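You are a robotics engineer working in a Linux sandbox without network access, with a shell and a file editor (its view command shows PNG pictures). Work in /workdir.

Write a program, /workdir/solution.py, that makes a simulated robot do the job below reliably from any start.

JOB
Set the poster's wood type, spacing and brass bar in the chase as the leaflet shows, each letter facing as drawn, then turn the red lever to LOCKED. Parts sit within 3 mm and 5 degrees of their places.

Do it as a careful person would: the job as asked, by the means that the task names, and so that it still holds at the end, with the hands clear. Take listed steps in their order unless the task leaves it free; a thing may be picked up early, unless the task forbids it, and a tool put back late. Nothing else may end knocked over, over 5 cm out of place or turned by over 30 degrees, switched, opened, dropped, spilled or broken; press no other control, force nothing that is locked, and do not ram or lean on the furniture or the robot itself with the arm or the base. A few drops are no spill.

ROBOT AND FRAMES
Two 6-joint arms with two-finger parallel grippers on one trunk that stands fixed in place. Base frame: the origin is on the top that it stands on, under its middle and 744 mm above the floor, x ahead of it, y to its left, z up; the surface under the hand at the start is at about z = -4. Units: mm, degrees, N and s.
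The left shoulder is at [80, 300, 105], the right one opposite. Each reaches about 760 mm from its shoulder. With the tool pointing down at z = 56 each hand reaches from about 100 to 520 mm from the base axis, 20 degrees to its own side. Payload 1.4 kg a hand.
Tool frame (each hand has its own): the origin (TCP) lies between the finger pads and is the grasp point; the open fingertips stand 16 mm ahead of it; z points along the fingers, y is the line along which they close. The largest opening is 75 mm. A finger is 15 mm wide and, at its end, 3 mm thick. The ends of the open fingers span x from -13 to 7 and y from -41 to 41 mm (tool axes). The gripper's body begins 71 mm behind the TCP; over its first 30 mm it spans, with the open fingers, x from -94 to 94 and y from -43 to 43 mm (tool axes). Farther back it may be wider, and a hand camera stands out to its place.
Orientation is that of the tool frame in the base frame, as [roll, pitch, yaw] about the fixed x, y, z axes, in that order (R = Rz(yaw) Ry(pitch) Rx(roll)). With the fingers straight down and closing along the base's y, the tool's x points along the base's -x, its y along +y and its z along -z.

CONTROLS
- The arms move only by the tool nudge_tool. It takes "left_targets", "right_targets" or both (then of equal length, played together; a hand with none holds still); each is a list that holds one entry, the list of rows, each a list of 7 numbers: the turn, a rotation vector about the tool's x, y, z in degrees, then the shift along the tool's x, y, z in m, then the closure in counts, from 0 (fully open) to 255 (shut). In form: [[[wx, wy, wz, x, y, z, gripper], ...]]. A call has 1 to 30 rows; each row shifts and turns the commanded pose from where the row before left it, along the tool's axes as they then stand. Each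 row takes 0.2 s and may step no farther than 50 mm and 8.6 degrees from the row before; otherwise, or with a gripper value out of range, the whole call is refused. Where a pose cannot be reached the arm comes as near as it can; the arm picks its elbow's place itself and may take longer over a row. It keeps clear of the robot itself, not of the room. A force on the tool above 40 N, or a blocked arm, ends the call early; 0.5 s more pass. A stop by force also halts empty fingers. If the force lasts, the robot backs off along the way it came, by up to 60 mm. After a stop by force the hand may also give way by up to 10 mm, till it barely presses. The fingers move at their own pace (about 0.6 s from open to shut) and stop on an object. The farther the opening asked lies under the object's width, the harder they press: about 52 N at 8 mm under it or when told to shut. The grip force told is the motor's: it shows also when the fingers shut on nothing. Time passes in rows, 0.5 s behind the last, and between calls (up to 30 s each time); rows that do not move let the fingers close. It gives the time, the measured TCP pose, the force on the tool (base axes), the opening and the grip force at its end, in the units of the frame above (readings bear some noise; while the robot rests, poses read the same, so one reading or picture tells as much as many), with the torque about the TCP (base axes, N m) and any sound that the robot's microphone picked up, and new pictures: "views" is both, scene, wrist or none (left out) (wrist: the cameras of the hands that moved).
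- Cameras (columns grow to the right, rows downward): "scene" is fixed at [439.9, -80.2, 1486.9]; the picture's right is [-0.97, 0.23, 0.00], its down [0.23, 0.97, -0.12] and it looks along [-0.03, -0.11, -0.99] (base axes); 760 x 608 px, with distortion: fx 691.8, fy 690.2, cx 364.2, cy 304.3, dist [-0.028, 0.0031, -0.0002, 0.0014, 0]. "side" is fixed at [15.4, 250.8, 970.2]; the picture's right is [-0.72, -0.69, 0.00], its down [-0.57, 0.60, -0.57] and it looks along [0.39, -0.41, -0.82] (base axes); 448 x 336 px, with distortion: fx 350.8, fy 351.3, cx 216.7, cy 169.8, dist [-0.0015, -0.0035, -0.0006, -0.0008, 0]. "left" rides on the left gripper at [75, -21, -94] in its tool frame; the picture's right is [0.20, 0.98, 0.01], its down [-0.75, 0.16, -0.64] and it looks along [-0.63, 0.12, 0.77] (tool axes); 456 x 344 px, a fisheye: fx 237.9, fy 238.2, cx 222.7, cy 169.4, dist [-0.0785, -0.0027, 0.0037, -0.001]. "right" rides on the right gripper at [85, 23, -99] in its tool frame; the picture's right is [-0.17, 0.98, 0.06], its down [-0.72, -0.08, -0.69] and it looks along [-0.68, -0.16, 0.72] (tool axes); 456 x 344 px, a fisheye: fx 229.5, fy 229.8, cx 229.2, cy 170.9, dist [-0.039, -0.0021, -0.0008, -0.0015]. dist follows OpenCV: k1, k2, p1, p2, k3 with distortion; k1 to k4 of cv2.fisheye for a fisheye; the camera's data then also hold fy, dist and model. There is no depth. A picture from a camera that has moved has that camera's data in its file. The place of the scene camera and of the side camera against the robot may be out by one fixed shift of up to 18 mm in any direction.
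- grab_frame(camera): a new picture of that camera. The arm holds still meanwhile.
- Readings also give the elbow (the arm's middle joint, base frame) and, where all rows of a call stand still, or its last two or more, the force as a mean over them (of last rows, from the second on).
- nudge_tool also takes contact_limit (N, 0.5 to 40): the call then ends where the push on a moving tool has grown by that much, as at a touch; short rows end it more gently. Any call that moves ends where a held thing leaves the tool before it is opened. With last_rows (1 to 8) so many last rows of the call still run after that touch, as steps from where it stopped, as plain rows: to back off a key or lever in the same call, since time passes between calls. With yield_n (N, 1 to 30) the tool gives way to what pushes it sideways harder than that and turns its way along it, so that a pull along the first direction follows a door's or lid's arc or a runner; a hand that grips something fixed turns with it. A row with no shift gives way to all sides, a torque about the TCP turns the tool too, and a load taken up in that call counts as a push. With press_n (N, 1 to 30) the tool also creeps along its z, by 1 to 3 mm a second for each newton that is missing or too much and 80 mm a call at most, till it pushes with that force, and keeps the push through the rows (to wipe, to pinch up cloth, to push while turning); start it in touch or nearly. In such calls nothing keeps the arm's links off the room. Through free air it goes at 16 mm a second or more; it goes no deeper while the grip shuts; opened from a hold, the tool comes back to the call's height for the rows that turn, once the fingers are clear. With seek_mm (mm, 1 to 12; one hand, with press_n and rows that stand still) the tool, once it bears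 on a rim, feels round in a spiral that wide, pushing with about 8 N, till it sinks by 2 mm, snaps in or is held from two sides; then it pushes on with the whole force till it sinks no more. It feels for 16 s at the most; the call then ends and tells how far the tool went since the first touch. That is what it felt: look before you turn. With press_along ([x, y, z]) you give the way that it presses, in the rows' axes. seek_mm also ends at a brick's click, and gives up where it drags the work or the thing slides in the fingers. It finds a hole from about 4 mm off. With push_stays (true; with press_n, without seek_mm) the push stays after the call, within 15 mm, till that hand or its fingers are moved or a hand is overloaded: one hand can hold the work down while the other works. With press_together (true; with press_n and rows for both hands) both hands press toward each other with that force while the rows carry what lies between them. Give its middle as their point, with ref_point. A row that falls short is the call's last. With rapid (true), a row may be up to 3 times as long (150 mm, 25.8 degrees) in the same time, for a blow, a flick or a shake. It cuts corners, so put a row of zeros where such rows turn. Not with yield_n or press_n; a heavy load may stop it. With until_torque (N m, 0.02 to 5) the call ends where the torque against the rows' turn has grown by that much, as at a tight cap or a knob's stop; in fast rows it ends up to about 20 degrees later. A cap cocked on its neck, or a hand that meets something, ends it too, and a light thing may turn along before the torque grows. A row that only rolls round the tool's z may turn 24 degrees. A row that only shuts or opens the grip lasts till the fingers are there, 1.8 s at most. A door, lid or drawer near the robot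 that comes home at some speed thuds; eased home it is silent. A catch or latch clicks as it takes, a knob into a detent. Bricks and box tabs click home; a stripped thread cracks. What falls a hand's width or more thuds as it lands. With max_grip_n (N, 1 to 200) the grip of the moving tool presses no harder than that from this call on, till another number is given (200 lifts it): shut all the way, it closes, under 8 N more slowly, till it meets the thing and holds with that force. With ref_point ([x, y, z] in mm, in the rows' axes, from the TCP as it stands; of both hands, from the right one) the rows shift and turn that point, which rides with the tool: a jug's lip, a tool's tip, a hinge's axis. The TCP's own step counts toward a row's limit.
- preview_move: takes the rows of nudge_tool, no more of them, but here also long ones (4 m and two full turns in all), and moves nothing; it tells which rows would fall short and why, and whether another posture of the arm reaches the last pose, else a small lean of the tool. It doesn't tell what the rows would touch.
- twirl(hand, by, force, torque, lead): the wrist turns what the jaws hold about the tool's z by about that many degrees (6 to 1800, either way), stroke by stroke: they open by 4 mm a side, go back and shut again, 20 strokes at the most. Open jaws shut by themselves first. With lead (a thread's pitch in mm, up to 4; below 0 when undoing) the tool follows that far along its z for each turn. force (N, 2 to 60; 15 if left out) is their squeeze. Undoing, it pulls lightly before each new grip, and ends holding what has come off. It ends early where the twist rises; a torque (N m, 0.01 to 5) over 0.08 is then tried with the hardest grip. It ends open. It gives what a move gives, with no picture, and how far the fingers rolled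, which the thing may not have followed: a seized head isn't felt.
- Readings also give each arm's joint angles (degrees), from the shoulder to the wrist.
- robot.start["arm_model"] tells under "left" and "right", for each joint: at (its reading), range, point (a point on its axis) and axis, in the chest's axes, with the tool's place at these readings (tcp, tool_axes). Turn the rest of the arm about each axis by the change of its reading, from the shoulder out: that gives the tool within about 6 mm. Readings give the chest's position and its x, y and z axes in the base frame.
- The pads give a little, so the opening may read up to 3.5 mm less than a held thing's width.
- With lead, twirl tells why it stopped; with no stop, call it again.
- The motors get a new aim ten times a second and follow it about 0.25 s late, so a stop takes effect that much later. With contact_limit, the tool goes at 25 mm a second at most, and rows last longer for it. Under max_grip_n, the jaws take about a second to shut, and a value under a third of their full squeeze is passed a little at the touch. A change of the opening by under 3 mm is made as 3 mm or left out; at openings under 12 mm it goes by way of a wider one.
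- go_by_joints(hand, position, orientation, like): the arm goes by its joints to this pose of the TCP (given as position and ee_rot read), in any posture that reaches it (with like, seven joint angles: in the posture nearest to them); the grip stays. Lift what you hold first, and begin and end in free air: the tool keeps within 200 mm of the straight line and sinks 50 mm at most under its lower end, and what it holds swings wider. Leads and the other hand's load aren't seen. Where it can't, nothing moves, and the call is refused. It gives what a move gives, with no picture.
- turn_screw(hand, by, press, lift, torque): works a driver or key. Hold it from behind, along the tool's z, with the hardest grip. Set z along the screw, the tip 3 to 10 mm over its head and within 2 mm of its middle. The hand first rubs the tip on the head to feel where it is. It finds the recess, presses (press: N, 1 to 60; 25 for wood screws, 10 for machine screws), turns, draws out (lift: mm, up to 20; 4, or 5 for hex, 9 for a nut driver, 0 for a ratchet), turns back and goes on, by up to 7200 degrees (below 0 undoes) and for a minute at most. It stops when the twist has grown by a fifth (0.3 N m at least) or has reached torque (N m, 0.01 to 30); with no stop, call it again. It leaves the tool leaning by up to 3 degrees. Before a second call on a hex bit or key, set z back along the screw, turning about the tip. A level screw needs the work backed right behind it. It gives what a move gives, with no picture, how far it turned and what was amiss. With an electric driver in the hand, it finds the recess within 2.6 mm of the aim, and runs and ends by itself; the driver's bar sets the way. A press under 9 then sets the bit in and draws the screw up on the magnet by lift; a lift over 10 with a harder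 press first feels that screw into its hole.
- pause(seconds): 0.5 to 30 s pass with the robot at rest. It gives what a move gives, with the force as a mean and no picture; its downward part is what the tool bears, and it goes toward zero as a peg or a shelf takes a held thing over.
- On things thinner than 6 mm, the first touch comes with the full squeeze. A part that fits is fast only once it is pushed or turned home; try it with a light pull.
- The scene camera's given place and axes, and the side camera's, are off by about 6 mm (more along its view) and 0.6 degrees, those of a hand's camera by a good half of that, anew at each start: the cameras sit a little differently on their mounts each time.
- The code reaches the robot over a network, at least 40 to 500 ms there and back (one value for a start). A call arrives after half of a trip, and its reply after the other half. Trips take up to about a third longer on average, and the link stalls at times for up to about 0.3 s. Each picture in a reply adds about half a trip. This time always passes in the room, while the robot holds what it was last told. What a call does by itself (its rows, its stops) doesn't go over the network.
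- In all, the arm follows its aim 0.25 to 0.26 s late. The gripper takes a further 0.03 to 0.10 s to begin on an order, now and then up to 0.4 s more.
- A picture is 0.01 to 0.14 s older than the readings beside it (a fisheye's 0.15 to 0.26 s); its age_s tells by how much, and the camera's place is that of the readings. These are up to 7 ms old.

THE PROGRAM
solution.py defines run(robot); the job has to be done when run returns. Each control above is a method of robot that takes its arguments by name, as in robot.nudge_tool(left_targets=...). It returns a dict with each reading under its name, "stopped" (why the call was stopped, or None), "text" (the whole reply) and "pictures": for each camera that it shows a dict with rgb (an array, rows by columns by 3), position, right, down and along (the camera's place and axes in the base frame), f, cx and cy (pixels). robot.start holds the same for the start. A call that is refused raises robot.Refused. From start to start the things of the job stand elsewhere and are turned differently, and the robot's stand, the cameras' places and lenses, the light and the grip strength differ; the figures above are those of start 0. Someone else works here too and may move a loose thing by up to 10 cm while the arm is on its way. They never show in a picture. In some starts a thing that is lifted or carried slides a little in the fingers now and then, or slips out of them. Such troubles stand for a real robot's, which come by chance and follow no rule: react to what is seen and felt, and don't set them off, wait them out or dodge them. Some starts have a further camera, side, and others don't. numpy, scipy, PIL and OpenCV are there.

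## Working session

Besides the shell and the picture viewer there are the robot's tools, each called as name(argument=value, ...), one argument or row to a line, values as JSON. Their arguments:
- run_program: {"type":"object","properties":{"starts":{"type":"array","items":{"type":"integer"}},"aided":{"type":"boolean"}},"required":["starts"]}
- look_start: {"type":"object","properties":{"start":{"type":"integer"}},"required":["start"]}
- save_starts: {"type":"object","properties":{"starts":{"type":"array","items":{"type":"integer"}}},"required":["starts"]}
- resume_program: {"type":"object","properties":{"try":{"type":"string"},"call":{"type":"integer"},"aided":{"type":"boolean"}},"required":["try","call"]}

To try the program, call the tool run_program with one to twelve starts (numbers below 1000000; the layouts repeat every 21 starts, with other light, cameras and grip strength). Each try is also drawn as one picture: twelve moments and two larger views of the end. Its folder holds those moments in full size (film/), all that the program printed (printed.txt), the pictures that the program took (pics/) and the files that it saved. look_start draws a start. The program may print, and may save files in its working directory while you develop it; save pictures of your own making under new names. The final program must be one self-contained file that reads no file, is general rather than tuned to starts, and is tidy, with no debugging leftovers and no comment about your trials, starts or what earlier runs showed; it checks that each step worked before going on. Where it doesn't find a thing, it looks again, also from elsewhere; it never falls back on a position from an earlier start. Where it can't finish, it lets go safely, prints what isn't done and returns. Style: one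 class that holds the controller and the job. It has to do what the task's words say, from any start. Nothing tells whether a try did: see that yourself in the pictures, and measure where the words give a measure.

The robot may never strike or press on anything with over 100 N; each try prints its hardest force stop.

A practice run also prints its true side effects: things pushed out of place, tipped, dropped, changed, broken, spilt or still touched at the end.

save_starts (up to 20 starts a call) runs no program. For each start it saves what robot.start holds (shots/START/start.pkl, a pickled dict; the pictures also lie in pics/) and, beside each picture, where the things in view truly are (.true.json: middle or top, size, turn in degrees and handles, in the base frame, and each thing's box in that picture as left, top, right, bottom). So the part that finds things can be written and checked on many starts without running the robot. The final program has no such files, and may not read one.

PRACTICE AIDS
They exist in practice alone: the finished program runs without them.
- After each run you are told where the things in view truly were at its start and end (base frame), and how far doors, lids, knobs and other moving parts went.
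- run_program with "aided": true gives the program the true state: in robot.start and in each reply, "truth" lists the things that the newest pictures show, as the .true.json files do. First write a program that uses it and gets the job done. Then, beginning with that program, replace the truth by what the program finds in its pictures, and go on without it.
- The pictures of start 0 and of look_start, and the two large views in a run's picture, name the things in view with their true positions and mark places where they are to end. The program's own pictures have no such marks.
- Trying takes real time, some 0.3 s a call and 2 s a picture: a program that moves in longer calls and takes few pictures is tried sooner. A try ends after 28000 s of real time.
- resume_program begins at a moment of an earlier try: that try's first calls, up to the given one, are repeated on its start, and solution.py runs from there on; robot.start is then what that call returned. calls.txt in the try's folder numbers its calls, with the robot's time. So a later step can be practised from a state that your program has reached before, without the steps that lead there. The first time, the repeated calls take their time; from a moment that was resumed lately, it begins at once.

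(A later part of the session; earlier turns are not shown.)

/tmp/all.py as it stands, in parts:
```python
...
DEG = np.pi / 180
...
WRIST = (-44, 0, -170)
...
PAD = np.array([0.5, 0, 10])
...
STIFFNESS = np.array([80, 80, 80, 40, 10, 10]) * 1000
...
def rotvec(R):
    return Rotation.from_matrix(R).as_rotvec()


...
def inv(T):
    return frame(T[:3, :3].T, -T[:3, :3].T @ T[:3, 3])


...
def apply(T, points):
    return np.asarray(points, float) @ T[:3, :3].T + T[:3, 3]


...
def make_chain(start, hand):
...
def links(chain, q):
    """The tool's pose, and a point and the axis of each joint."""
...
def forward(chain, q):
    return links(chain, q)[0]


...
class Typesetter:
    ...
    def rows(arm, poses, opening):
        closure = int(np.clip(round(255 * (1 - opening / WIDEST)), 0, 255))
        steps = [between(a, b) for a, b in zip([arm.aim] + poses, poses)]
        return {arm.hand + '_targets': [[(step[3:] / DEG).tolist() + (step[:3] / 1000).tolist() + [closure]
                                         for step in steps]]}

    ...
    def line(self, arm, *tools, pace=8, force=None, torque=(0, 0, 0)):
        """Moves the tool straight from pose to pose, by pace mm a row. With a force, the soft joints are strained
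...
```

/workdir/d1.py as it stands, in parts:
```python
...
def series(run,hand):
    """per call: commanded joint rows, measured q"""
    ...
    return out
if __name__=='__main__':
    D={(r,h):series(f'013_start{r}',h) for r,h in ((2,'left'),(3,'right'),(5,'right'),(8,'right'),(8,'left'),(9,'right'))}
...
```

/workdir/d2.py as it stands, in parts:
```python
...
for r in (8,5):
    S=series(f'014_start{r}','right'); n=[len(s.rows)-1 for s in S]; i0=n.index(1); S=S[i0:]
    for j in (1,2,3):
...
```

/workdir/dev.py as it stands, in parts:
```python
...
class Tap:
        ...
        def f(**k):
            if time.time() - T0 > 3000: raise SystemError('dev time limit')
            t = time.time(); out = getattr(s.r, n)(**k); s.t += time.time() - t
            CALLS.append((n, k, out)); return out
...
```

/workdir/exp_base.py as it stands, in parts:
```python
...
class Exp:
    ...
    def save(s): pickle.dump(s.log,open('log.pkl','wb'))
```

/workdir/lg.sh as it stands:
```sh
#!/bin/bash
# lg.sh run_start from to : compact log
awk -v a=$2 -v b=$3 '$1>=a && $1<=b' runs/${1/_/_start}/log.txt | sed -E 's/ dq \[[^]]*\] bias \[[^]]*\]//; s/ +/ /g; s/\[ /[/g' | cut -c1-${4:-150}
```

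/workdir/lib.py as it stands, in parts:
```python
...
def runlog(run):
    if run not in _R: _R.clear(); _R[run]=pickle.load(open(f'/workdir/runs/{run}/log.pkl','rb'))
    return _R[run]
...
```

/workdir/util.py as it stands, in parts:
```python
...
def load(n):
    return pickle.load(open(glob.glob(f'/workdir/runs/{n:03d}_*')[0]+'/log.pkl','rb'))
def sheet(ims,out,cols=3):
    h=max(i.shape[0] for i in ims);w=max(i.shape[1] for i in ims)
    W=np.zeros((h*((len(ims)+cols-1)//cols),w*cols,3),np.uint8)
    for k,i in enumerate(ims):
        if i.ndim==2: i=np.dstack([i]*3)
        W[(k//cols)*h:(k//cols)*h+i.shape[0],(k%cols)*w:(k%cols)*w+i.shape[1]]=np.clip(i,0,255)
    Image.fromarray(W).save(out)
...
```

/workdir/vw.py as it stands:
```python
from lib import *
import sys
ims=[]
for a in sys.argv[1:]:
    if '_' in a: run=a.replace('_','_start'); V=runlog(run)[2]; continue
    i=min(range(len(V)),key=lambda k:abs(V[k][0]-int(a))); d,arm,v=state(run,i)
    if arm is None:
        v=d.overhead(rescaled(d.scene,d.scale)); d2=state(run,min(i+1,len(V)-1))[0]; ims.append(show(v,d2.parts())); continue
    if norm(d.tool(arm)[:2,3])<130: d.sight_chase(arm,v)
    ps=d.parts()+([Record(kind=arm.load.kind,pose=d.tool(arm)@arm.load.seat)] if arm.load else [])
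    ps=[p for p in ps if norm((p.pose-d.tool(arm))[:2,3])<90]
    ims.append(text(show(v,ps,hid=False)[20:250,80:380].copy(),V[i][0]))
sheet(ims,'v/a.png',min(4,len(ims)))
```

View /workdir/v/a.png

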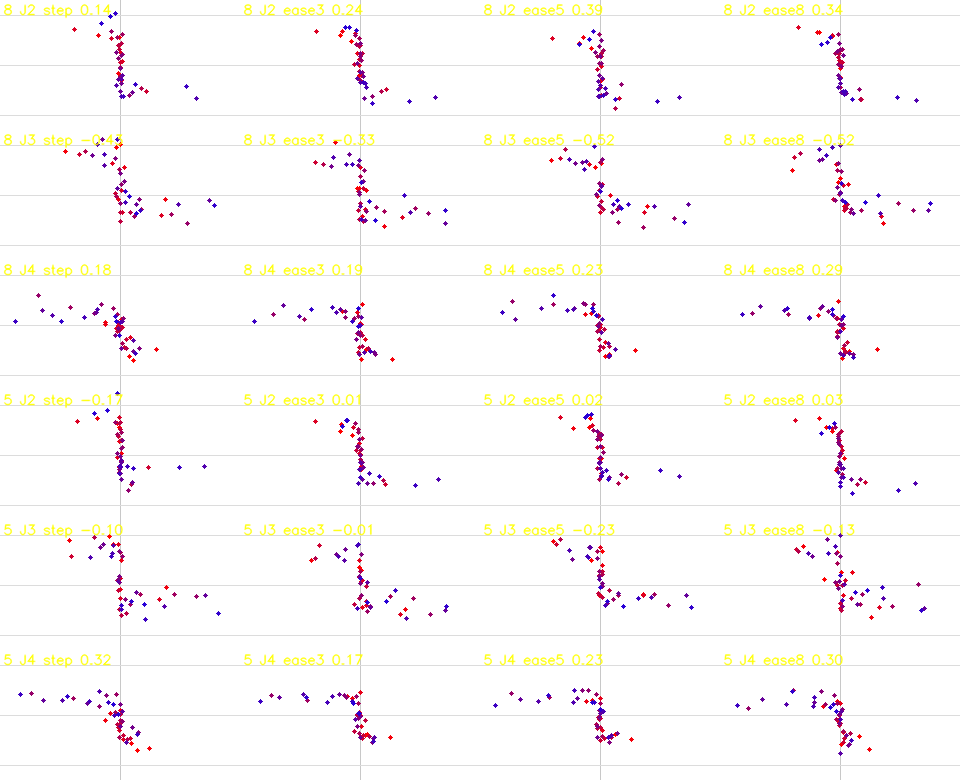

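```bash
cd /workdir && cat > d3.py <<'E'
from d1 import *
D=pickle.load(open('ser.pkl','rb'))
for key,a,b in (((8,'right'),742,748),((8,'right'),776,781),((5,'right'),220,228)):
    for s in D[key]:
        if a<=s.n<=b: print(s.n,len(s.rows)-1,'T' if s.touch else ' ','dcmd',(s.rows[-1]-s.rows[0])[1:4],'dq',(s.q-s.q0)[1:4],'q-cmd',(s.q-s.rows[-1])[1:4], s.q[1:4].round())
    print()
s,C,V=runlog('013_start8'); print(C[778][2]['text']); print(C[778][1])
E
python3 d3.py
```

```text
742 4   dcmd [  2.64  -6.4  -14.71] dq [  1.82  -5.15 -14.57] q-cmd [-1.15  1.2   0.11] [47. 48. 61.]
743 4   dcmd [-0.08  7.05 -6.15] dq [ 0.5   5.76 -5.93] q-cmd [-0.57 -0.1   0.33] [47. 54. 55.]
744 2   dcmd [-1.45  4.61 -4.21] dq [ 0.19  3.85 -3.49] q-cmd [ 1.07 -0.86  1.05] [48. 58. 52.]
745 1   dcmd [-0.79  0.74 -0.71] dq [-0.61  0.84 -0.9 ] q-cmd [ 1.24 -0.76  0.86] [47. 59. 51.]
746 5 T dcmd [ 2.94 -5.32  2.11] dq [ 0.95 -3.96  1.11] q-cmd [-0.75  0.6  -0.13] [48. 55. 52.]
747 7   dcmd [ 3.13 -5.16  3.34] dq [ 3.45 -6.16  3.77] q-cmd [-0.42 -0.4   0.29] [51. 49. 56.]
748 2   dcmd [ 1.36 -4.59  4.57] dq [ 0.75 -3.14  3.46] q-cmd [-1.04  1.04 -0.81] [52. 45. 59.]

776 2   dcmd [0. 0. 0.] dq [-0.08  0.11 -0.02] q-cmd [-0.44 -0.04 -0.11] [51. 41. 75.]
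777 2   dcmd [0. 0. 0.] dq [0. 0. 0.] q-cmd [-0.44 -0.04 -0.11] [51. 41. 75.]
778 8   dcmd [  1.9    4.48 -15.  ] dq [  2.85   2.13 -12.8 ] q-cmd [ 0.51 -2.39  2.09] [54. 43. 62.]
779 1   dcmd [-1.79  1.67 -1.81] dq [-0.61  2.47 -2.76] q-cmd [ 1.69 -1.58  1.13] [53. 45. 59.]
780 1   dcmd [-0.34 -1.52  1.36] dq [-0.35 -1.75  1.45] q-cmd [ 1.68 -1.81  1.23] [53. 44. 60.]
781 1   dcmd [ 0.17  1.62 -0.89] dq [ 0.    1.98 -1.08] q-cmd [ 1.52 -1.45  1.04] [53. 46. 59.]

220 5   dcmd [ 10.6  -19.75   4.15] dq [  8.52 -18.39   3.6 ] q-cmd [-2.21  3.01 -1.4 ] [47. 51. 82.]
221 3   dcmd [ 0.48  4.32 -4.27] dq [ 0.95  2.23 -2.97] q-cmd [-1.73  0.92 -0.1 ] [48. 53. 79.]
222 1   dcmd [-1.26  1.3  -0.87] dq [-0.11  1.81 -1.05] q-cmd [-0.59  1.43 -0.28] [47. 55. 78.]
223 1   dcmd [-0.26 -1.31  0.63] dq [-0.   -0.25  0.18] q-cmd [-0.33  2.48 -0.72] [47. 55. 78.]
224 1   dcmd [-0.27 -0.32  0.03] dq [-0.17 -0.65  0.04] q-cmd [-0.23  2.15 -0.72] [47. 54. 78.]
225 4   dcmd [ 0.82  6.21 -5.66] dq [-0.31  5.45 -5.21] q-cmd [-1.36  1.4  -0.27] [47. 59. 73.]
226 5 T dcmd [ 4.22 -8.49  2.55] dq [ 4.01 -8.43  2.04] q-cmd [-1.58  1.47 -0.77] [51. 51. 75.]
227 4   dcmd [ 3.18 -5.04  3.61] dq [ 2.74 -4.61  3.5 ] q-cmd [-2.02  1.89 -0.88] [54. 46. 79.]
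228 3   dcmd [ 1.35 -6.39  6.11] dq [ 1.18 -5.26  5.28] q-cmd [-2.19  3.02 -1.72] [55. 41. 84.]

t: 1210.7
left_position: [-80.3, 546.6, 120.6]
left_ee_rot: [-179.9, 0.1, -60.2]
left_ft_force: [-0.6, 0.1, 1.4]
left_moment: [0.01, 0.01, -0.02]
left_gripper_width: 74.8
left_grip_force: 0.1
left_joint angles: [-119.7, 12.1, 0.0, 92.2, 75.7, 89.9, 0.1]
left_elbow: [23.2, 364.9, 363.0]
right_position: [297.6, 183.1, 50.2]
right_ee_rot: [-179.5, 24.9, -90.7]
right_ft_force: [0.9, 2.4, 0.4]
right_moment: [-0.08, -0.04, -0.01]
right_gripper_width: 0.0
right_grip_force: 40.9
right_joint angles: [62.5, 53.1, 0.0, 45.1, 59.1, 79.6, -24.5]
right_elbow: [167.0, -95.0, 264.0]
right joints allow a turn about the tool's z of: [140.0, -90.0]
chest position: [0.1, 0.1, 105.0]
chest axes: [[1.0, 0.0, 0.0], [0.0, 1.0, 0.0], [0.0, 0.0, 1.0]]
{'right_targets': [[[0.6297182755799524, -1.7547617693268558, -0.08096527171385406, -0.007214081824425705, 0.001713957136205238, -0.006665406807629694, 255]]], 'views': 'none'}
```

```bash
cd /workdir && cat > d4.py <<'E'
from d1 import *
def full(run,hand):
    S=series(run,hand); s,C,V=runlog(run); ch=make_chain(s,hand)
    for x in S:
        o=C[x.n-1][2]; T,p,a=links(ch,x.q*DEG); F=np.array(o[hand+'_ft_force']); M=np.array(o[hand+'_moment'])*1000
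        x.tau=-(np.cross(a,T[:3,3]-p)@F+a@M)/1000
    return S,ch
if __name__=='__main__':
    ims=[]
    for r in (8,):
        S,ch=full(f'014_start{r}','right'); n=[len(s.rows)-1 for s in S]; S=S[n.index(1):]
        E=np.array([s.rows[-1]-s.q for s in S]); Tq=np.array([s.tau for s in S])
        for j in range(6):
            k=np.polyfit(np.diff(E[:,j]),np.diff(Tq[:,j]),1)[0]; print('J',j+1,'k Nm/rad',k/DEG,'res deg',np.std(np.diff(E[:,j])-np.diff(Tq[:,j])/k))
            im=np.full((160,200,3),255,np.uint8); mv=np.array([s.q[j]-s.q0[j] for s in S]); e=Tq[:,j]*1000/STIFFNESS[j]/DEG
            for y in (30,80,130): cv2.line(im,(0,y),(300,y),(220,220,220))
            for m,x in zip(mv,e): cv2.circle(im,(int(100+np.clip(m,-3,3)*30),int(80-x*50)),1,(255,0,0),-1)
            ims.append(im)
        D=[]
        for s in S:
            A=forward(ch,s.rows[-1]*DEG); B=forward(ch,s.q*DEG+s.tau*1000/STIFFNESS); D.append(np.r_[apply(B,WRIST)-apply(A,WRIST),rotvec(B[:3,:3]@A[:3,:3].T)/DEG*3])
        D=np.array(D); im=np.full((480,1200,3),255,np.uint8)
        for j in range(6):
            cv2.line(im,(0,40+80*j),(1200,40+80*j),(220,220,220)); cv2.polylines(im,[np.c_[np.arange(len(D))*6.6,40+80*j-(D[:,j]-D[:,j].mean())*12].astype(np.int32)],False,(0,0,255),1,cv2.LINE_AA)
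        from PIL import Image; Image.fromarray(np.vstack([np.hstack(ims),im])).save('v/a.png')
E
python3 d4.py
```

```text
J 1 k Nm/rad 26.251709406101764 res deg 0.5102200822301414
J 2 k Nm/rad -12.451014465591935 res deg 1.3672182699362825
J 3 k Nm/rad 53.549332287634904 res deg 0.4208221716313181
J 4 k Nm/rad -33.81099648662947 res deg 0.6376983045905705
J 5 k Nm/rad 6.733229290475896 res deg 1.1058325684925627
J 6 k Nm/rad -0.40940421532838767 res deg 12.510862482422588
```

View /workdir/v/a.png

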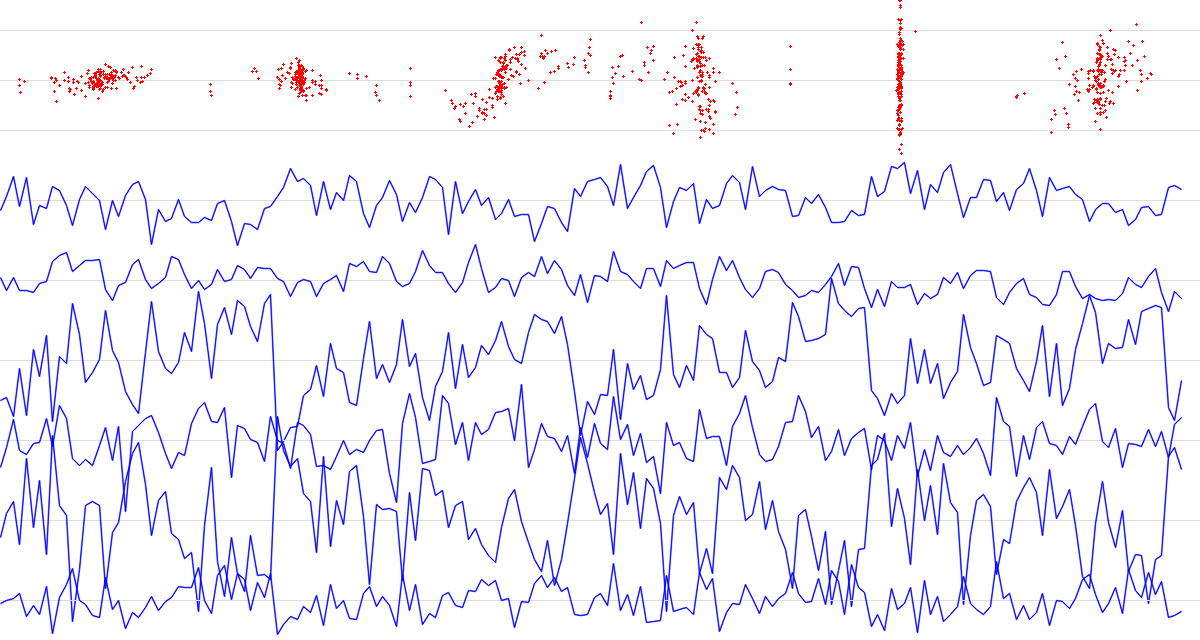

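```bash
cd /workdir && cat > d5.py <<'E'
from d1 import *
D=pickle.load(open('ser.pkl','rb')); rows=[]
for (r,h),S in D.items():
    ch=make_chain(runlog('014_start8')[0],h)
    for a,b in zip(S,S[1:]):
        if a.bad or b.bad or a.touch or b.touch or b.n-a.n>1: continue
        la=a.rows[-1]-a.rows[-2]; ma=a.q-a.q0; mb=b.q-b.q0
        if np.abs(mb).max()>12: continue
        ok=[(ma[j]*mb[j]>0) and la[j]*mb[j]>0 and abs(mb[j])>.12 and abs(ma[j])>.3 for j in range(6)]
        de=(b.q-b.rows[-1])-(a.q-a.rows[-1]); rows.append(np.r_[b.q[2],np.where(ok,de,np.nan),mb,len(b.rows)-1])
R=np.array(rows)
for lo,hi in ((25,55),(55,75),(75,100),(100,150)):
    X=R[(R[:,0]>lo)&(R[:,0]<=hi)]; print(lo,hi,'n',np.isfinite(X[:,1:7]).sum(0),'std',np.nanstd(X[:,1:7],0),'mean signed',np.nanmean(X[:,1:7]*np.sign(X[:,7:13]),0))
    Y=X[np.isfinite(X[:,2:5]).all(1)][:,2:5]
    if len(Y)>4: w,v=np.linalg.eigh(np.cov(Y.T)); print('   ',len(Y),np.sqrt(w),v[:,-1])
# dead band per run from reversals
for (r,h),S in D.items():
    out=[]
    for j in range(6):
        v=[]
        for a,b in zip(S,S[1:]):
            if a.bad or b.bad or a.touch or b.touch: continue
            la=a.rows[-1]-a.rows[-2]; ma=a.q-a.q0; mb=b.q-b.q0
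            if np.abs(mb).max()<12 and ma[j]*mb[j]<0 and la[j]*ma[j]>0 and abs(mb[j])>.2 and abs(ma[j])>.3: v.append(-np.sign(mb[j])*((b.q-b.rows[-1])-(a.q-a.rows[-1]))[j]/2)
        out.append('%.2f±%.2f(%d)'%(np.median(v),np.std(v),len(v)) if v else '-')
    print(r,h,*out)
E
python3 d5.py 2>/dev/null
```

```text
25 55 n [10 21 27 31  5  5] std [0.11 0.77 0.63 0.59 0.18 0.1 ] mean signed [ 0.05  0.37  0.1  -0.07  0.24  0.08]
    14 [0.11 0.69 1.03] [-0.55  0.68 -0.48]
55 75 n [19 44 80 77 18 24] std [0.12 0.68 0.47 0.79 0.78 0.25] mean signed [ 0.07  0.36  0.12 -0.19 -0.23  0.15]
    23 [0.36 0.62 1.37] [-0.44 -0.23  0.87]
75 100 n [ 47 112 122 122  22  59] std [0.16 0.25 0.35 0.29 0.16 0.28] mean signed [0.1  0.11 0.1  0.08 0.12 0.17]
    48 [0.07 0.14 0.35] [-0.32  0.7  -0.64]
100 150 n [ 85 208 182 192  24  97] std [0.18 0.29 0.3  0.44 0.21 0.27] mean signed [ 0.11  0.02  0.01 -0.04  0.15  0.17]
    84 [0.11 0.27 0.6 ] [-0.31 -0.41  0.86]
2 left 0.13±0.11(45) 0.60±0.16(30) 0.48±0.18(68) 0.34±0.15(28) 0.21±0.04(9) 0.15±0.08(25)
3 right 0.12±0.05(16) 0.76±0.19(4) 0.50±0.21(31) 0.24±0.16(21) 0.21±0.07(13) 0.18±0.11(8)
5 right 0.14±0.08(8) 0.77±0.44(5) 0.45±0.26(28) 0.31±0.26(16) 0.30±0.50(6) 0.17±0.09(8)
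8 right 0.10±0.03(3) 0.47±0.47(6) 0.36±0.40(23) 0.23±0.35(13) 0.28±0.05(7) 0.15±0.06(6)
8 left 0.14±0.13(13) 0.69±0.13(10) 0.42±0.22(40) 0.24±0.18(22) 0.22±0.04(10) 0.12±0.05(23)
9 right 0.16±0.07(35) 0.58±0.13(24) 0.44±0.16(53) 0.15±0.15(28) 0.22±0.07(18) 0.16±0.10(25)
```

```bash
cd /workdir && cat > d6.py <<'E'
from d1 import *
for r in (8,5):
    S=series(f'014_start{r}','right'); n=[len(s.rows)-1 for s in S]; S=S[n.index(1):]
    Q=np.array([s.q for s in S[:180]]).reshape(4,45,6); A=np.array([s.rows[-1] for s in S[:180]]).reshape(4,45,6)
    print(r,'repeat std',(Q[:,8:]-Q[:,8:].mean(0)).std((0,1))*np.sqrt(4/3))
    if r==8:
        for k in range(10,28): print(k,'dcmd %.2f'%(A[0,k,2]-A[0,k-1,2]),'J3 e',(Q-A)[:,k,2],' J1 e',(Q-A)[:,k,0],' J4',(Q-A)[:,k,3])
E
python3 d6.py
```

```text
8 repeat std [0.15 0.13 0.15 0.11 0.03 0.14]
10 dcmd -0.40 J3 e [-0.33 -0.25 -0.55 -0.33]  J1 e [ 0.14  0.2   0.01 -0.01]  J4 [0.16 0.34 0.24 0.16]
11 dcmd -2.06 J3 e [0.38 0.31 0.21 0.22]  J1 e [ 0.21  0.11  0.2  -0.12]  J4 [-0.27 -0.26 -0.22 -0.25]
12 dcmd 0.62 J3 e [-0.4  -0.19 -0.31 -0.61]  J1 e [ 0.25  0.02  0.12 -0.05]  J4 [-0.11 -0.35 -0.28 -0.06]
13 dcmd 0.39 J3 e [-0.78 -0.64 -0.66 -0.79]  J1 e [ 0.24  0.17  0.08 -0.01]  J4 [ 0.04 -0.02 -0.05  0.15]
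14 dcmd 0.17 J3 e [-0.95 -0.82 -0.77 -0.8 ]  J1 e [0.29 0.22 0.22 0.05]  J4 [0.13 0.04 0.13 0.13]
15 dcmd 0.17 J3 e [-0.77 -0.86 -0.81 -0.72]  J1 e [0.2  0.18 0.18 0.06]  J4 [0.24 0.19 0.22 0.3 ]
16 dcmd -2.35 J3 e [0.44 0.28 0.39 0.31]  J1 e [-0.26 -0.28 -0.3  -0.65]  J4 [-0.3  -0.27 -0.2  -0.25]
17 dcmd 0.78 J3 e [-0.45 -0.5  -0.43 -0.5 ]  J1 e [-0.28 -0.33 -0.45 -0.57]  J4 [0.07 0.02 0.1  0.06]
18 dcmd -0.53 J3 e [ 0.08  0.04  0.13 -0.04]  J1 e [-0.17 -0.07 -0.11 -0.32]  J4 [-0.2  -0.24 -0.21 -0.13]
19 dcmd 1.51 J3 e [-0.72 -0.66 -0.81 -0.83]  J1 e [ 0.22  0.42  0.29 -0.02]  J4 [0.39 0.36 0.39 0.42]
20 dcmd 1.80 J3 e [-0.82 -0.6  -1.16 -0.68]  J1 e [ 0.    0.17  0.08 -0.23]  J4 [0.54 0.3  0.65 0.51]
21 dcmd 0.53 J3 e [-0.86 -0.58 -1.07 -0.86]  J1 e [ 0.07 -0.07 -0.09 -0.38]  J4 [0.52 0.31 0.63 0.49]
22 dcmd 2.40 J3 e [-1.   -0.71 -1.   -0.83]  J1 e [-0.18 -0.29 -0.25 -0.45]  J4 [0.77 0.41 0.69 0.52]
23 dcmd -0.72 J3 e [-0.22  0.15 -0.29 -0.06]  J1 e [-0.12 -0.19 -0.48 -0.49]  J4 [0.59 0.35 0.64 0.55]
24 dcmd 0.41 J3 e [-0.6  -0.28 -0.73 -0.62]  J1 e [-0.19 -0.39 -0.64 -0.62]  J4 [ 0.31 -0.02  0.25  0.31]
25 dcmd 0.58 J3 e [-0.52 -0.66 -0.87 -0.82]  J1 e [ 0.11 -0.14 -0.19 -0.34]  J4 [0.42 0.46 0.66 0.62]
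26 dcmd -0.98 J3 e [0.3  0.27 0.18 0.12]  J1 e [ 0.45  0.14  0.03 -0.02]  J4 [-0.29 -0.41 -0.41 -0.3 ]
27 dcmd 0.59 J3 e [-0.16 -0.33 -0.52 -0.46]  J1 e [ 0.21  0.19 -0.01 -0.16]  J4 [-0.03 -0.1   0.07  0.03]
5 repeat std [0.16 0.12 0.16 0.11 0.03 0.16]
```

```bash
cd /workdir && cat > d7.py <<'E'
from d1 import *
D=pickle.load(open('ser.pkl','rb')); CH={h:make_chain(runlog('014_start8')[0],h) for h in ('left','right')}
def jac(ch,q):
    T,p,a=links(ch,q); return T,np.vstack([np.cross(a,T[:3,3]-p).T,a.T])
ims=[]
for (r,h),S in list(D.items())[::5]:
    ch=CH[h]; d=np.array([.14,.62,.45,.27,.22,.16]); E=[]
    for s in S:
        if s.touch or s.bad: continue
        lead=np.zeros(6)
        for a,b in zip(s.rows,s.rows[1:]): lead=np.clip(lead+b-a,-d,d)
        if np.abs(s.rows[-1]-s.rows[0]).max()<3: continue
        A=forward(ch,s.rows[-1]*DEG); B=forward(ch,(s.q+lead)*DEG); E.append(np.r_[B[:3,3]-A[:3,3],rotvec(B[:3,:3]@A[:3,:3].T)/DEG*5])
    E=np.array(E); im=np.full((420,1200,3),255,np.uint8)
    for j in range(6):
        cv2.line(im,(0,35+70*j),(1200,35+70*j),(200,200,200)); cv2.polylines(im,[np.c_[np.arange(len(E))*1200/len(E),35+70*j-E[:,j]*4].astype(np.int32)],False,(0,0,255) if j%2 else (255,0,0),1,cv2.LINE_AA)
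    ims.append(im)
sheet(ims,'v/a.png',1)
E
python3 d7.py
```

```text
(no output)
```

View /workdir/v/a.png

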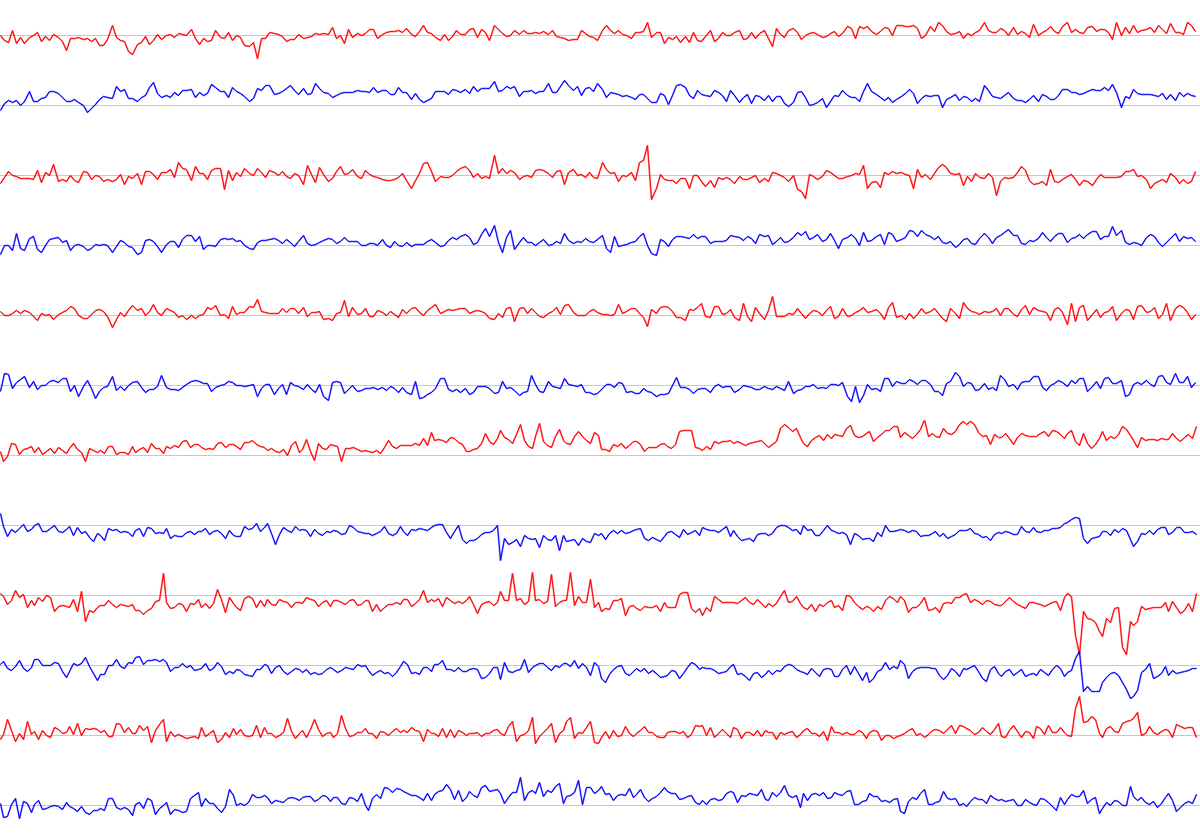

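```bash
cd /workdir && cat > d8.py <<'E'
from d1 import *
D=pickle.load(open('ser.pkl','rb')); CH={h:make_chain(runlog('014_start8')[0],h) for h in ('left','right')}
for (r,h),S in D.items():
    for s in S:
        T,p,a=links(CH[h],s.q*DEG); s.J=np.vstack([np.cross(a,apply(T,PAD)-p).T,a.T*100])*DEG; s.Ji=np.linalg.inv(s.J)
def sim(d,al,be,keep=0,creep=0):
    out=[]
    for key,S in D.items():
        e=np.zeros(6); b=np.zeros(6); pt=False
        for s in S:
            big=np.abs(s.rows[-1]-s.rows[0]).max()>14
            if big: b=b*keep
            q=s.q0; off=s.Ji@e+b
            for c in s.rows[1:]: q=np.clip(q,c+off-d,c+off+d)
            q=q+creep*(s.rows[-1]+off-q)
            m=s.q-q; x=s.J@m
            if s.bad: e=e*0; b=b*0
            if s.touch or s.bad or np.abs(s.rows[-1]-s.rows[0]).max()<1e-3: continue
            out.append(np.r_[x,s.q[2],big])
            if norm(x[:3])<7 or big: e=e+al*x; b=b+be*m
    return np.array(out)
def score(o): return np.mean(np.minimum(norm(o[:,:3],axis=1),5))
def rep(name,o): print(name,'%.2f'%score(o),'p50',np.percentile(np.abs(o[:,:3]),50,0),'p90',np.percentile(np.abs(o[:,:3]),90,0),'stretched p90',np.percentile(np.abs(o[o[:,6]<65,:3]),90,0),'big %.2f'%score(o[o[:,7]>0]))
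d0=np.array([.2,.42,.35,.2,.25,.2]); d1=np.array([.14,.62,.45,.27,.22,.16])
rep('now',sim(d0,.1,.9))
for al,be in ((.1,.9),(.1,.5),(.1,.3),(.2,.2),(.3,0),(.1,0),(.2,0),(.5,0)): rep(f'{al} {be}',sim(d1,al,be))
from scipy.optimize import minimize
r=minimize(lambda x:score(sim(np.abs(x[:6]),x[6],x[7])),np.r_[d1,.15,.2],method='Nelder-Mead',options=dict(maxfev=250,initial_simplex=np.r_[d1,.15,.2]+np.vstack([np.zeros(8),np.eye(8)*.08]))); print(r.x); rep('opt',sim(np.abs(r.x[:6]),*r.x[6:]))
for c in (.1,.2,.3): rep('creep',sim(np.abs(r.x[:6])/(1-c),*r.x[6:],creep=c))
E
time python3 d8.py
```

```text
now 2.55 p50 [0.81 0.69 1.48] p90 [2.26 1.91 4.69] stretched p90 [2.21 2.81 9.47] big 2.49
0.1 0.9 2.14 p50 [0.74 0.65 0.96] p90 [2.26 1.83 3.3 ] stretched p90 [2.23 2.58 9.24] big 2.30
0.1 0.5 2.00 p50 [0.73 0.62 0.89] p90 [2.06 1.71 2.9 ] stretched p90 [2.43 2.47 6.36] big 2.20
0.1 0.3 1.97 p50 [0.72 0.63 0.88] p90 [2.02 1.68 2.73] stretched p90 [2.31 2.27 6.02] big 2.18
0.2 0.2 1.98 p50 [0.73 0.64 0.89] p90 [2.03 1.69 2.79] stretched p90 [2.31 2.19 6.02] big 2.20
0.3 0 2.02 p50 [0.75 0.65 0.91] p90 [2.1  1.74 2.83] stretched p90 [2.13 2.25 6.08] big 2.30
0.1 0 2.03 p50 [0.72 0.71 0.93] p90 [2.09 1.8  2.66] stretched p90 [2.17 2.17 5.24] big 2.17
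0.2 0 2.01 p50 [0.73 0.68 0.92] p90 [2.08 1.74 2.75] stretched p90 [2.2  2.08 5.47] big 2.24
0.5 0 2.05 p50 [0.75 0.63 0.93] p90 [2.17 1.77 2.99] stretched p90 [2.27 2.31 6.18] big 2.41
[0.2  0.69 0.5  0.38 0.26 0.08 0.12 0.16]
opt 1.89 p50 [0.73 0.61 0.79] p90 [2.02 1.62 2.59] stretched p90 [2.25 2.05 5.27] big 2.14
creep 1.86 p50 [0.72 0.6  0.78] p90 [1.97 1.6  2.54] stretched p90 [2.25 2.05 5.31] big 2.13
creep 1.85 p50 [0.73 0.59 0.78] p90 [1.91 1.59 2.55] stretched p90 [2.23 2.05 5.47] big 2.12
creep 1.85 p50 [0.72 0.59 0.82] p90 [1.85 1.59 2.58] stretched p90 [2.2  2.05 5.73] big 2.13
real	0m21.401s
user	0m21.525s
sys	0m0.072s
```

```bash
cd /workdir && ./lg.sh 013_9 135 139; ./lg.sh 013_9 738 749; ./lg.sh 013_4 322 332; ./lg.sh 013_2 554 554; python3 vw.py 013_9 134 742 013_4 322 013_3 444 448 013_2 554
```

```text
135 mv r 21 (-179.6 -28.6 62.5 y14.5 t33.2) [0.76 -0.76 0.13] w 31.1 [0.3, -0.5, 0.6] 
136 mv r 2 (-179.7 -28.6 62.5 y14.5 t33.2) [-0.1 0.01 0. ] w 31.1 [0.6, -1.3, 0.5] 
136 look 25 right
136 edges chase_edges 20 0.95 [0.9 4.51 4.2 ] [-0.57 0.09 0.35]
136 refit I [-0.29 4.18 1.66] [0.62 -0.44 -0.14] mis 0.04 hue 0.14 shown 1.00 ok
136 take_in 16 gone new
136 INSPECT I (-186.2 -28.9 6.3 y104.8 t0.0) fix [3.95 1.36 -1.69]
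137 mv r 3 (-181.0 -26.9 39.0 y14.9 t33.4) [-0.41 0.48 0.61] w 31.1 [-0.2, -0.2, 2.3] 
138 mv r 3 (-181.6 -27.7 27.3 y15.0 t33.2) [-0.91 -0.7 6.93] w 31.1 [0.1, -0.7, 9.0] 
139 mv r 1 (-181.8 -26.8 26.7 y14.8 t33.2) [-1.17 0.46 6.37] w 31.1 [0.0, -1.7, 16.1] 
139 TROUBLE something is in the right hand's way
738 mv r 6 (112.8 -243.5 48.3 y80.6 t2.1) [-2.78 2.27 -13.61] w 12.6 [-1.9, -0.1, -3.8] 
739 mv r 2 (112.0 -243.1 61.0 y80.6 t2.5) [-0.83 0.34 -1.99] w 12.6 [1.2, 0.2, -3.5] 
741 mv r 27 (-64.1 -81.4 57.8 y-89.6 t3.3) [0.2 -2.09 -2.52] w 12.6 [0.4, -0.6, -3.7] 
742 mv r 2 (-64.2 -81.4 57.8 y-89.6 t3.3) [-0.12 -0.29 0. ] w 12.6 [0.7, -0.3, -2.2] 
742 look 90 right
742 edges chase_edges 82 1.00 [2.32 -0.14 0.15] [0.27 0.22 0.06]
742 LOAD bar [1.57 -0.18 -0.8 ] [-0.04 4.43 -0.38] mis 0.18 hue 0.13 shown 0.87 ok w -0.4
743 mv r 9 (-52.6 -17.6 54.0 y-90.6 t0.2) [-3.36 -0.99 -0.84] w 12.6 [-0.2, -0.2, -2.6] 
744 mv r 1 (-49.1 -15.4 54.2 y-89.8 t0.5) [0.19 0.91 -0.58] w 12.6 [-3.3, -0.8, -2.7] 
745 mv r 3 (-49.0 -15.6 36.5 y-89.9 t0.6) [0.37 0.38 1.83] w 12.6 [-0.2, -0.3, -1.7] 
746 mv r 1 (-49.7 -15.7 33.4 y-90.0 t0.5) [-0.42 0.52 -1.25] w 12.6 [-0.4, -0.1, -1.1] 
747 mv r 1 (-49.8 -16.6 33.9 y-89.9 t0.4) [-0.51 -0.61 -0.84] w 12.6 [1.0, 0.2, -3.4] 
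748 mv r 3 T (-49.1 -32.4 32.5 y-91.0 t2.9) [-0.19 -0.09 -0.46] w 12.6 [-0.6, 1.1, -3.5] 
749 mv r 9 T (-48.5 -29.4 25.7 y-90.4 t5.9) [0.45 -2.49 8.26] w 12.6 [-2.5, -4.5, 7.2] 
749 TROUBLE the bar does not go down
322 mv r 23 (-197.3 52.6 61.7 y0.1 t28.2) [0.57 0.48 -0.59] w 67.9 [0.2, 0.1, 0.6] 
323 mv r 2 (-198.1 52.1 61.7 y0.2 t28.4) [-0.8 -0.48 0.02] w 67.9 [0.7, -0.2, 0.3] 
323 look 42 right
323 refit F [-3.33 -2.01 1.21] [-0.54 0.06 -0.54] mis 0.09 hue 0.09 shown 1.00 ok
323 take_in 12 gone new
323 INSPECT F (-203.2 52.2 5.7 y-24.1 t0.0) fix [3.86 0.5 -1.21]
324 mv r 3 (-198.8 51.9 39.2 y-0.0 t28.2) [-0.77 -0.37 0.85] w 67.9 [0.9, -0.1, 0.6] 
325 mv r 3 (-197.3 53.4 19.6 y-0.2 t28.2) [0.79 1.14 -0.69] w 67.9 [0.6, -1.4, 2.1] 
326 mv r 1 (-198.7 51.8 19.8 y-0.2 t28.1) [-0.56 -0.53 -0.48] w 67.9 [1.7, 0.3, -0.5] 
327 mv r 3 T (-199.0 51.7 20.1 y-0.1 t28.0) [-0.21 -0.09 0.28] w 43.5 [0.3, 0.7, -0.8] 
328 mv r 6 (-197.5 52.4 66.7 y-0.1 t27.4) [1.49 0.69 -0.53] w 44.7 [0.3, -0.4, -0.9] 
330 mv r 15 (-199.4 52.5 69.4 y0.5 t26.9) [-173.09 -125.97 7.28] w 0.0 [0.0, 0.1, -1.4] stopped in row 1 (right hand): the held thing left the tool; t
330 TROUBLE stopped in row 1 (right hand): the held thing left the tool; the commanded pose is now the measured one
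331 mv r 1 T (-199.5 52.5 69.3 y0.5 t27.0) [-0.01 0.01 -0.1 ] w 0.0 [-0.4, -0.2, 0.1] 
554 mv l 2 (-63.2 -333.8 60.0 y32.1 t0.9) [-0.78 -1.56 0.89] w 28.2 [-1.2, 2.4, -0.6] 
554 look 63 left
554 refit reglet [-2.12 -1.71 -4.68] [-3.77 3.02 0.28] mis 0.08 hue 0.06 shown 1.00 ok
554 take_in 7 gone new
554 INSPECT reglet (-85.7 -345.6 1.9 y31.8 t0.0) fix [0. 0. -4.78]
554 TROUBLE the reglet does not lie as it seemed to
```

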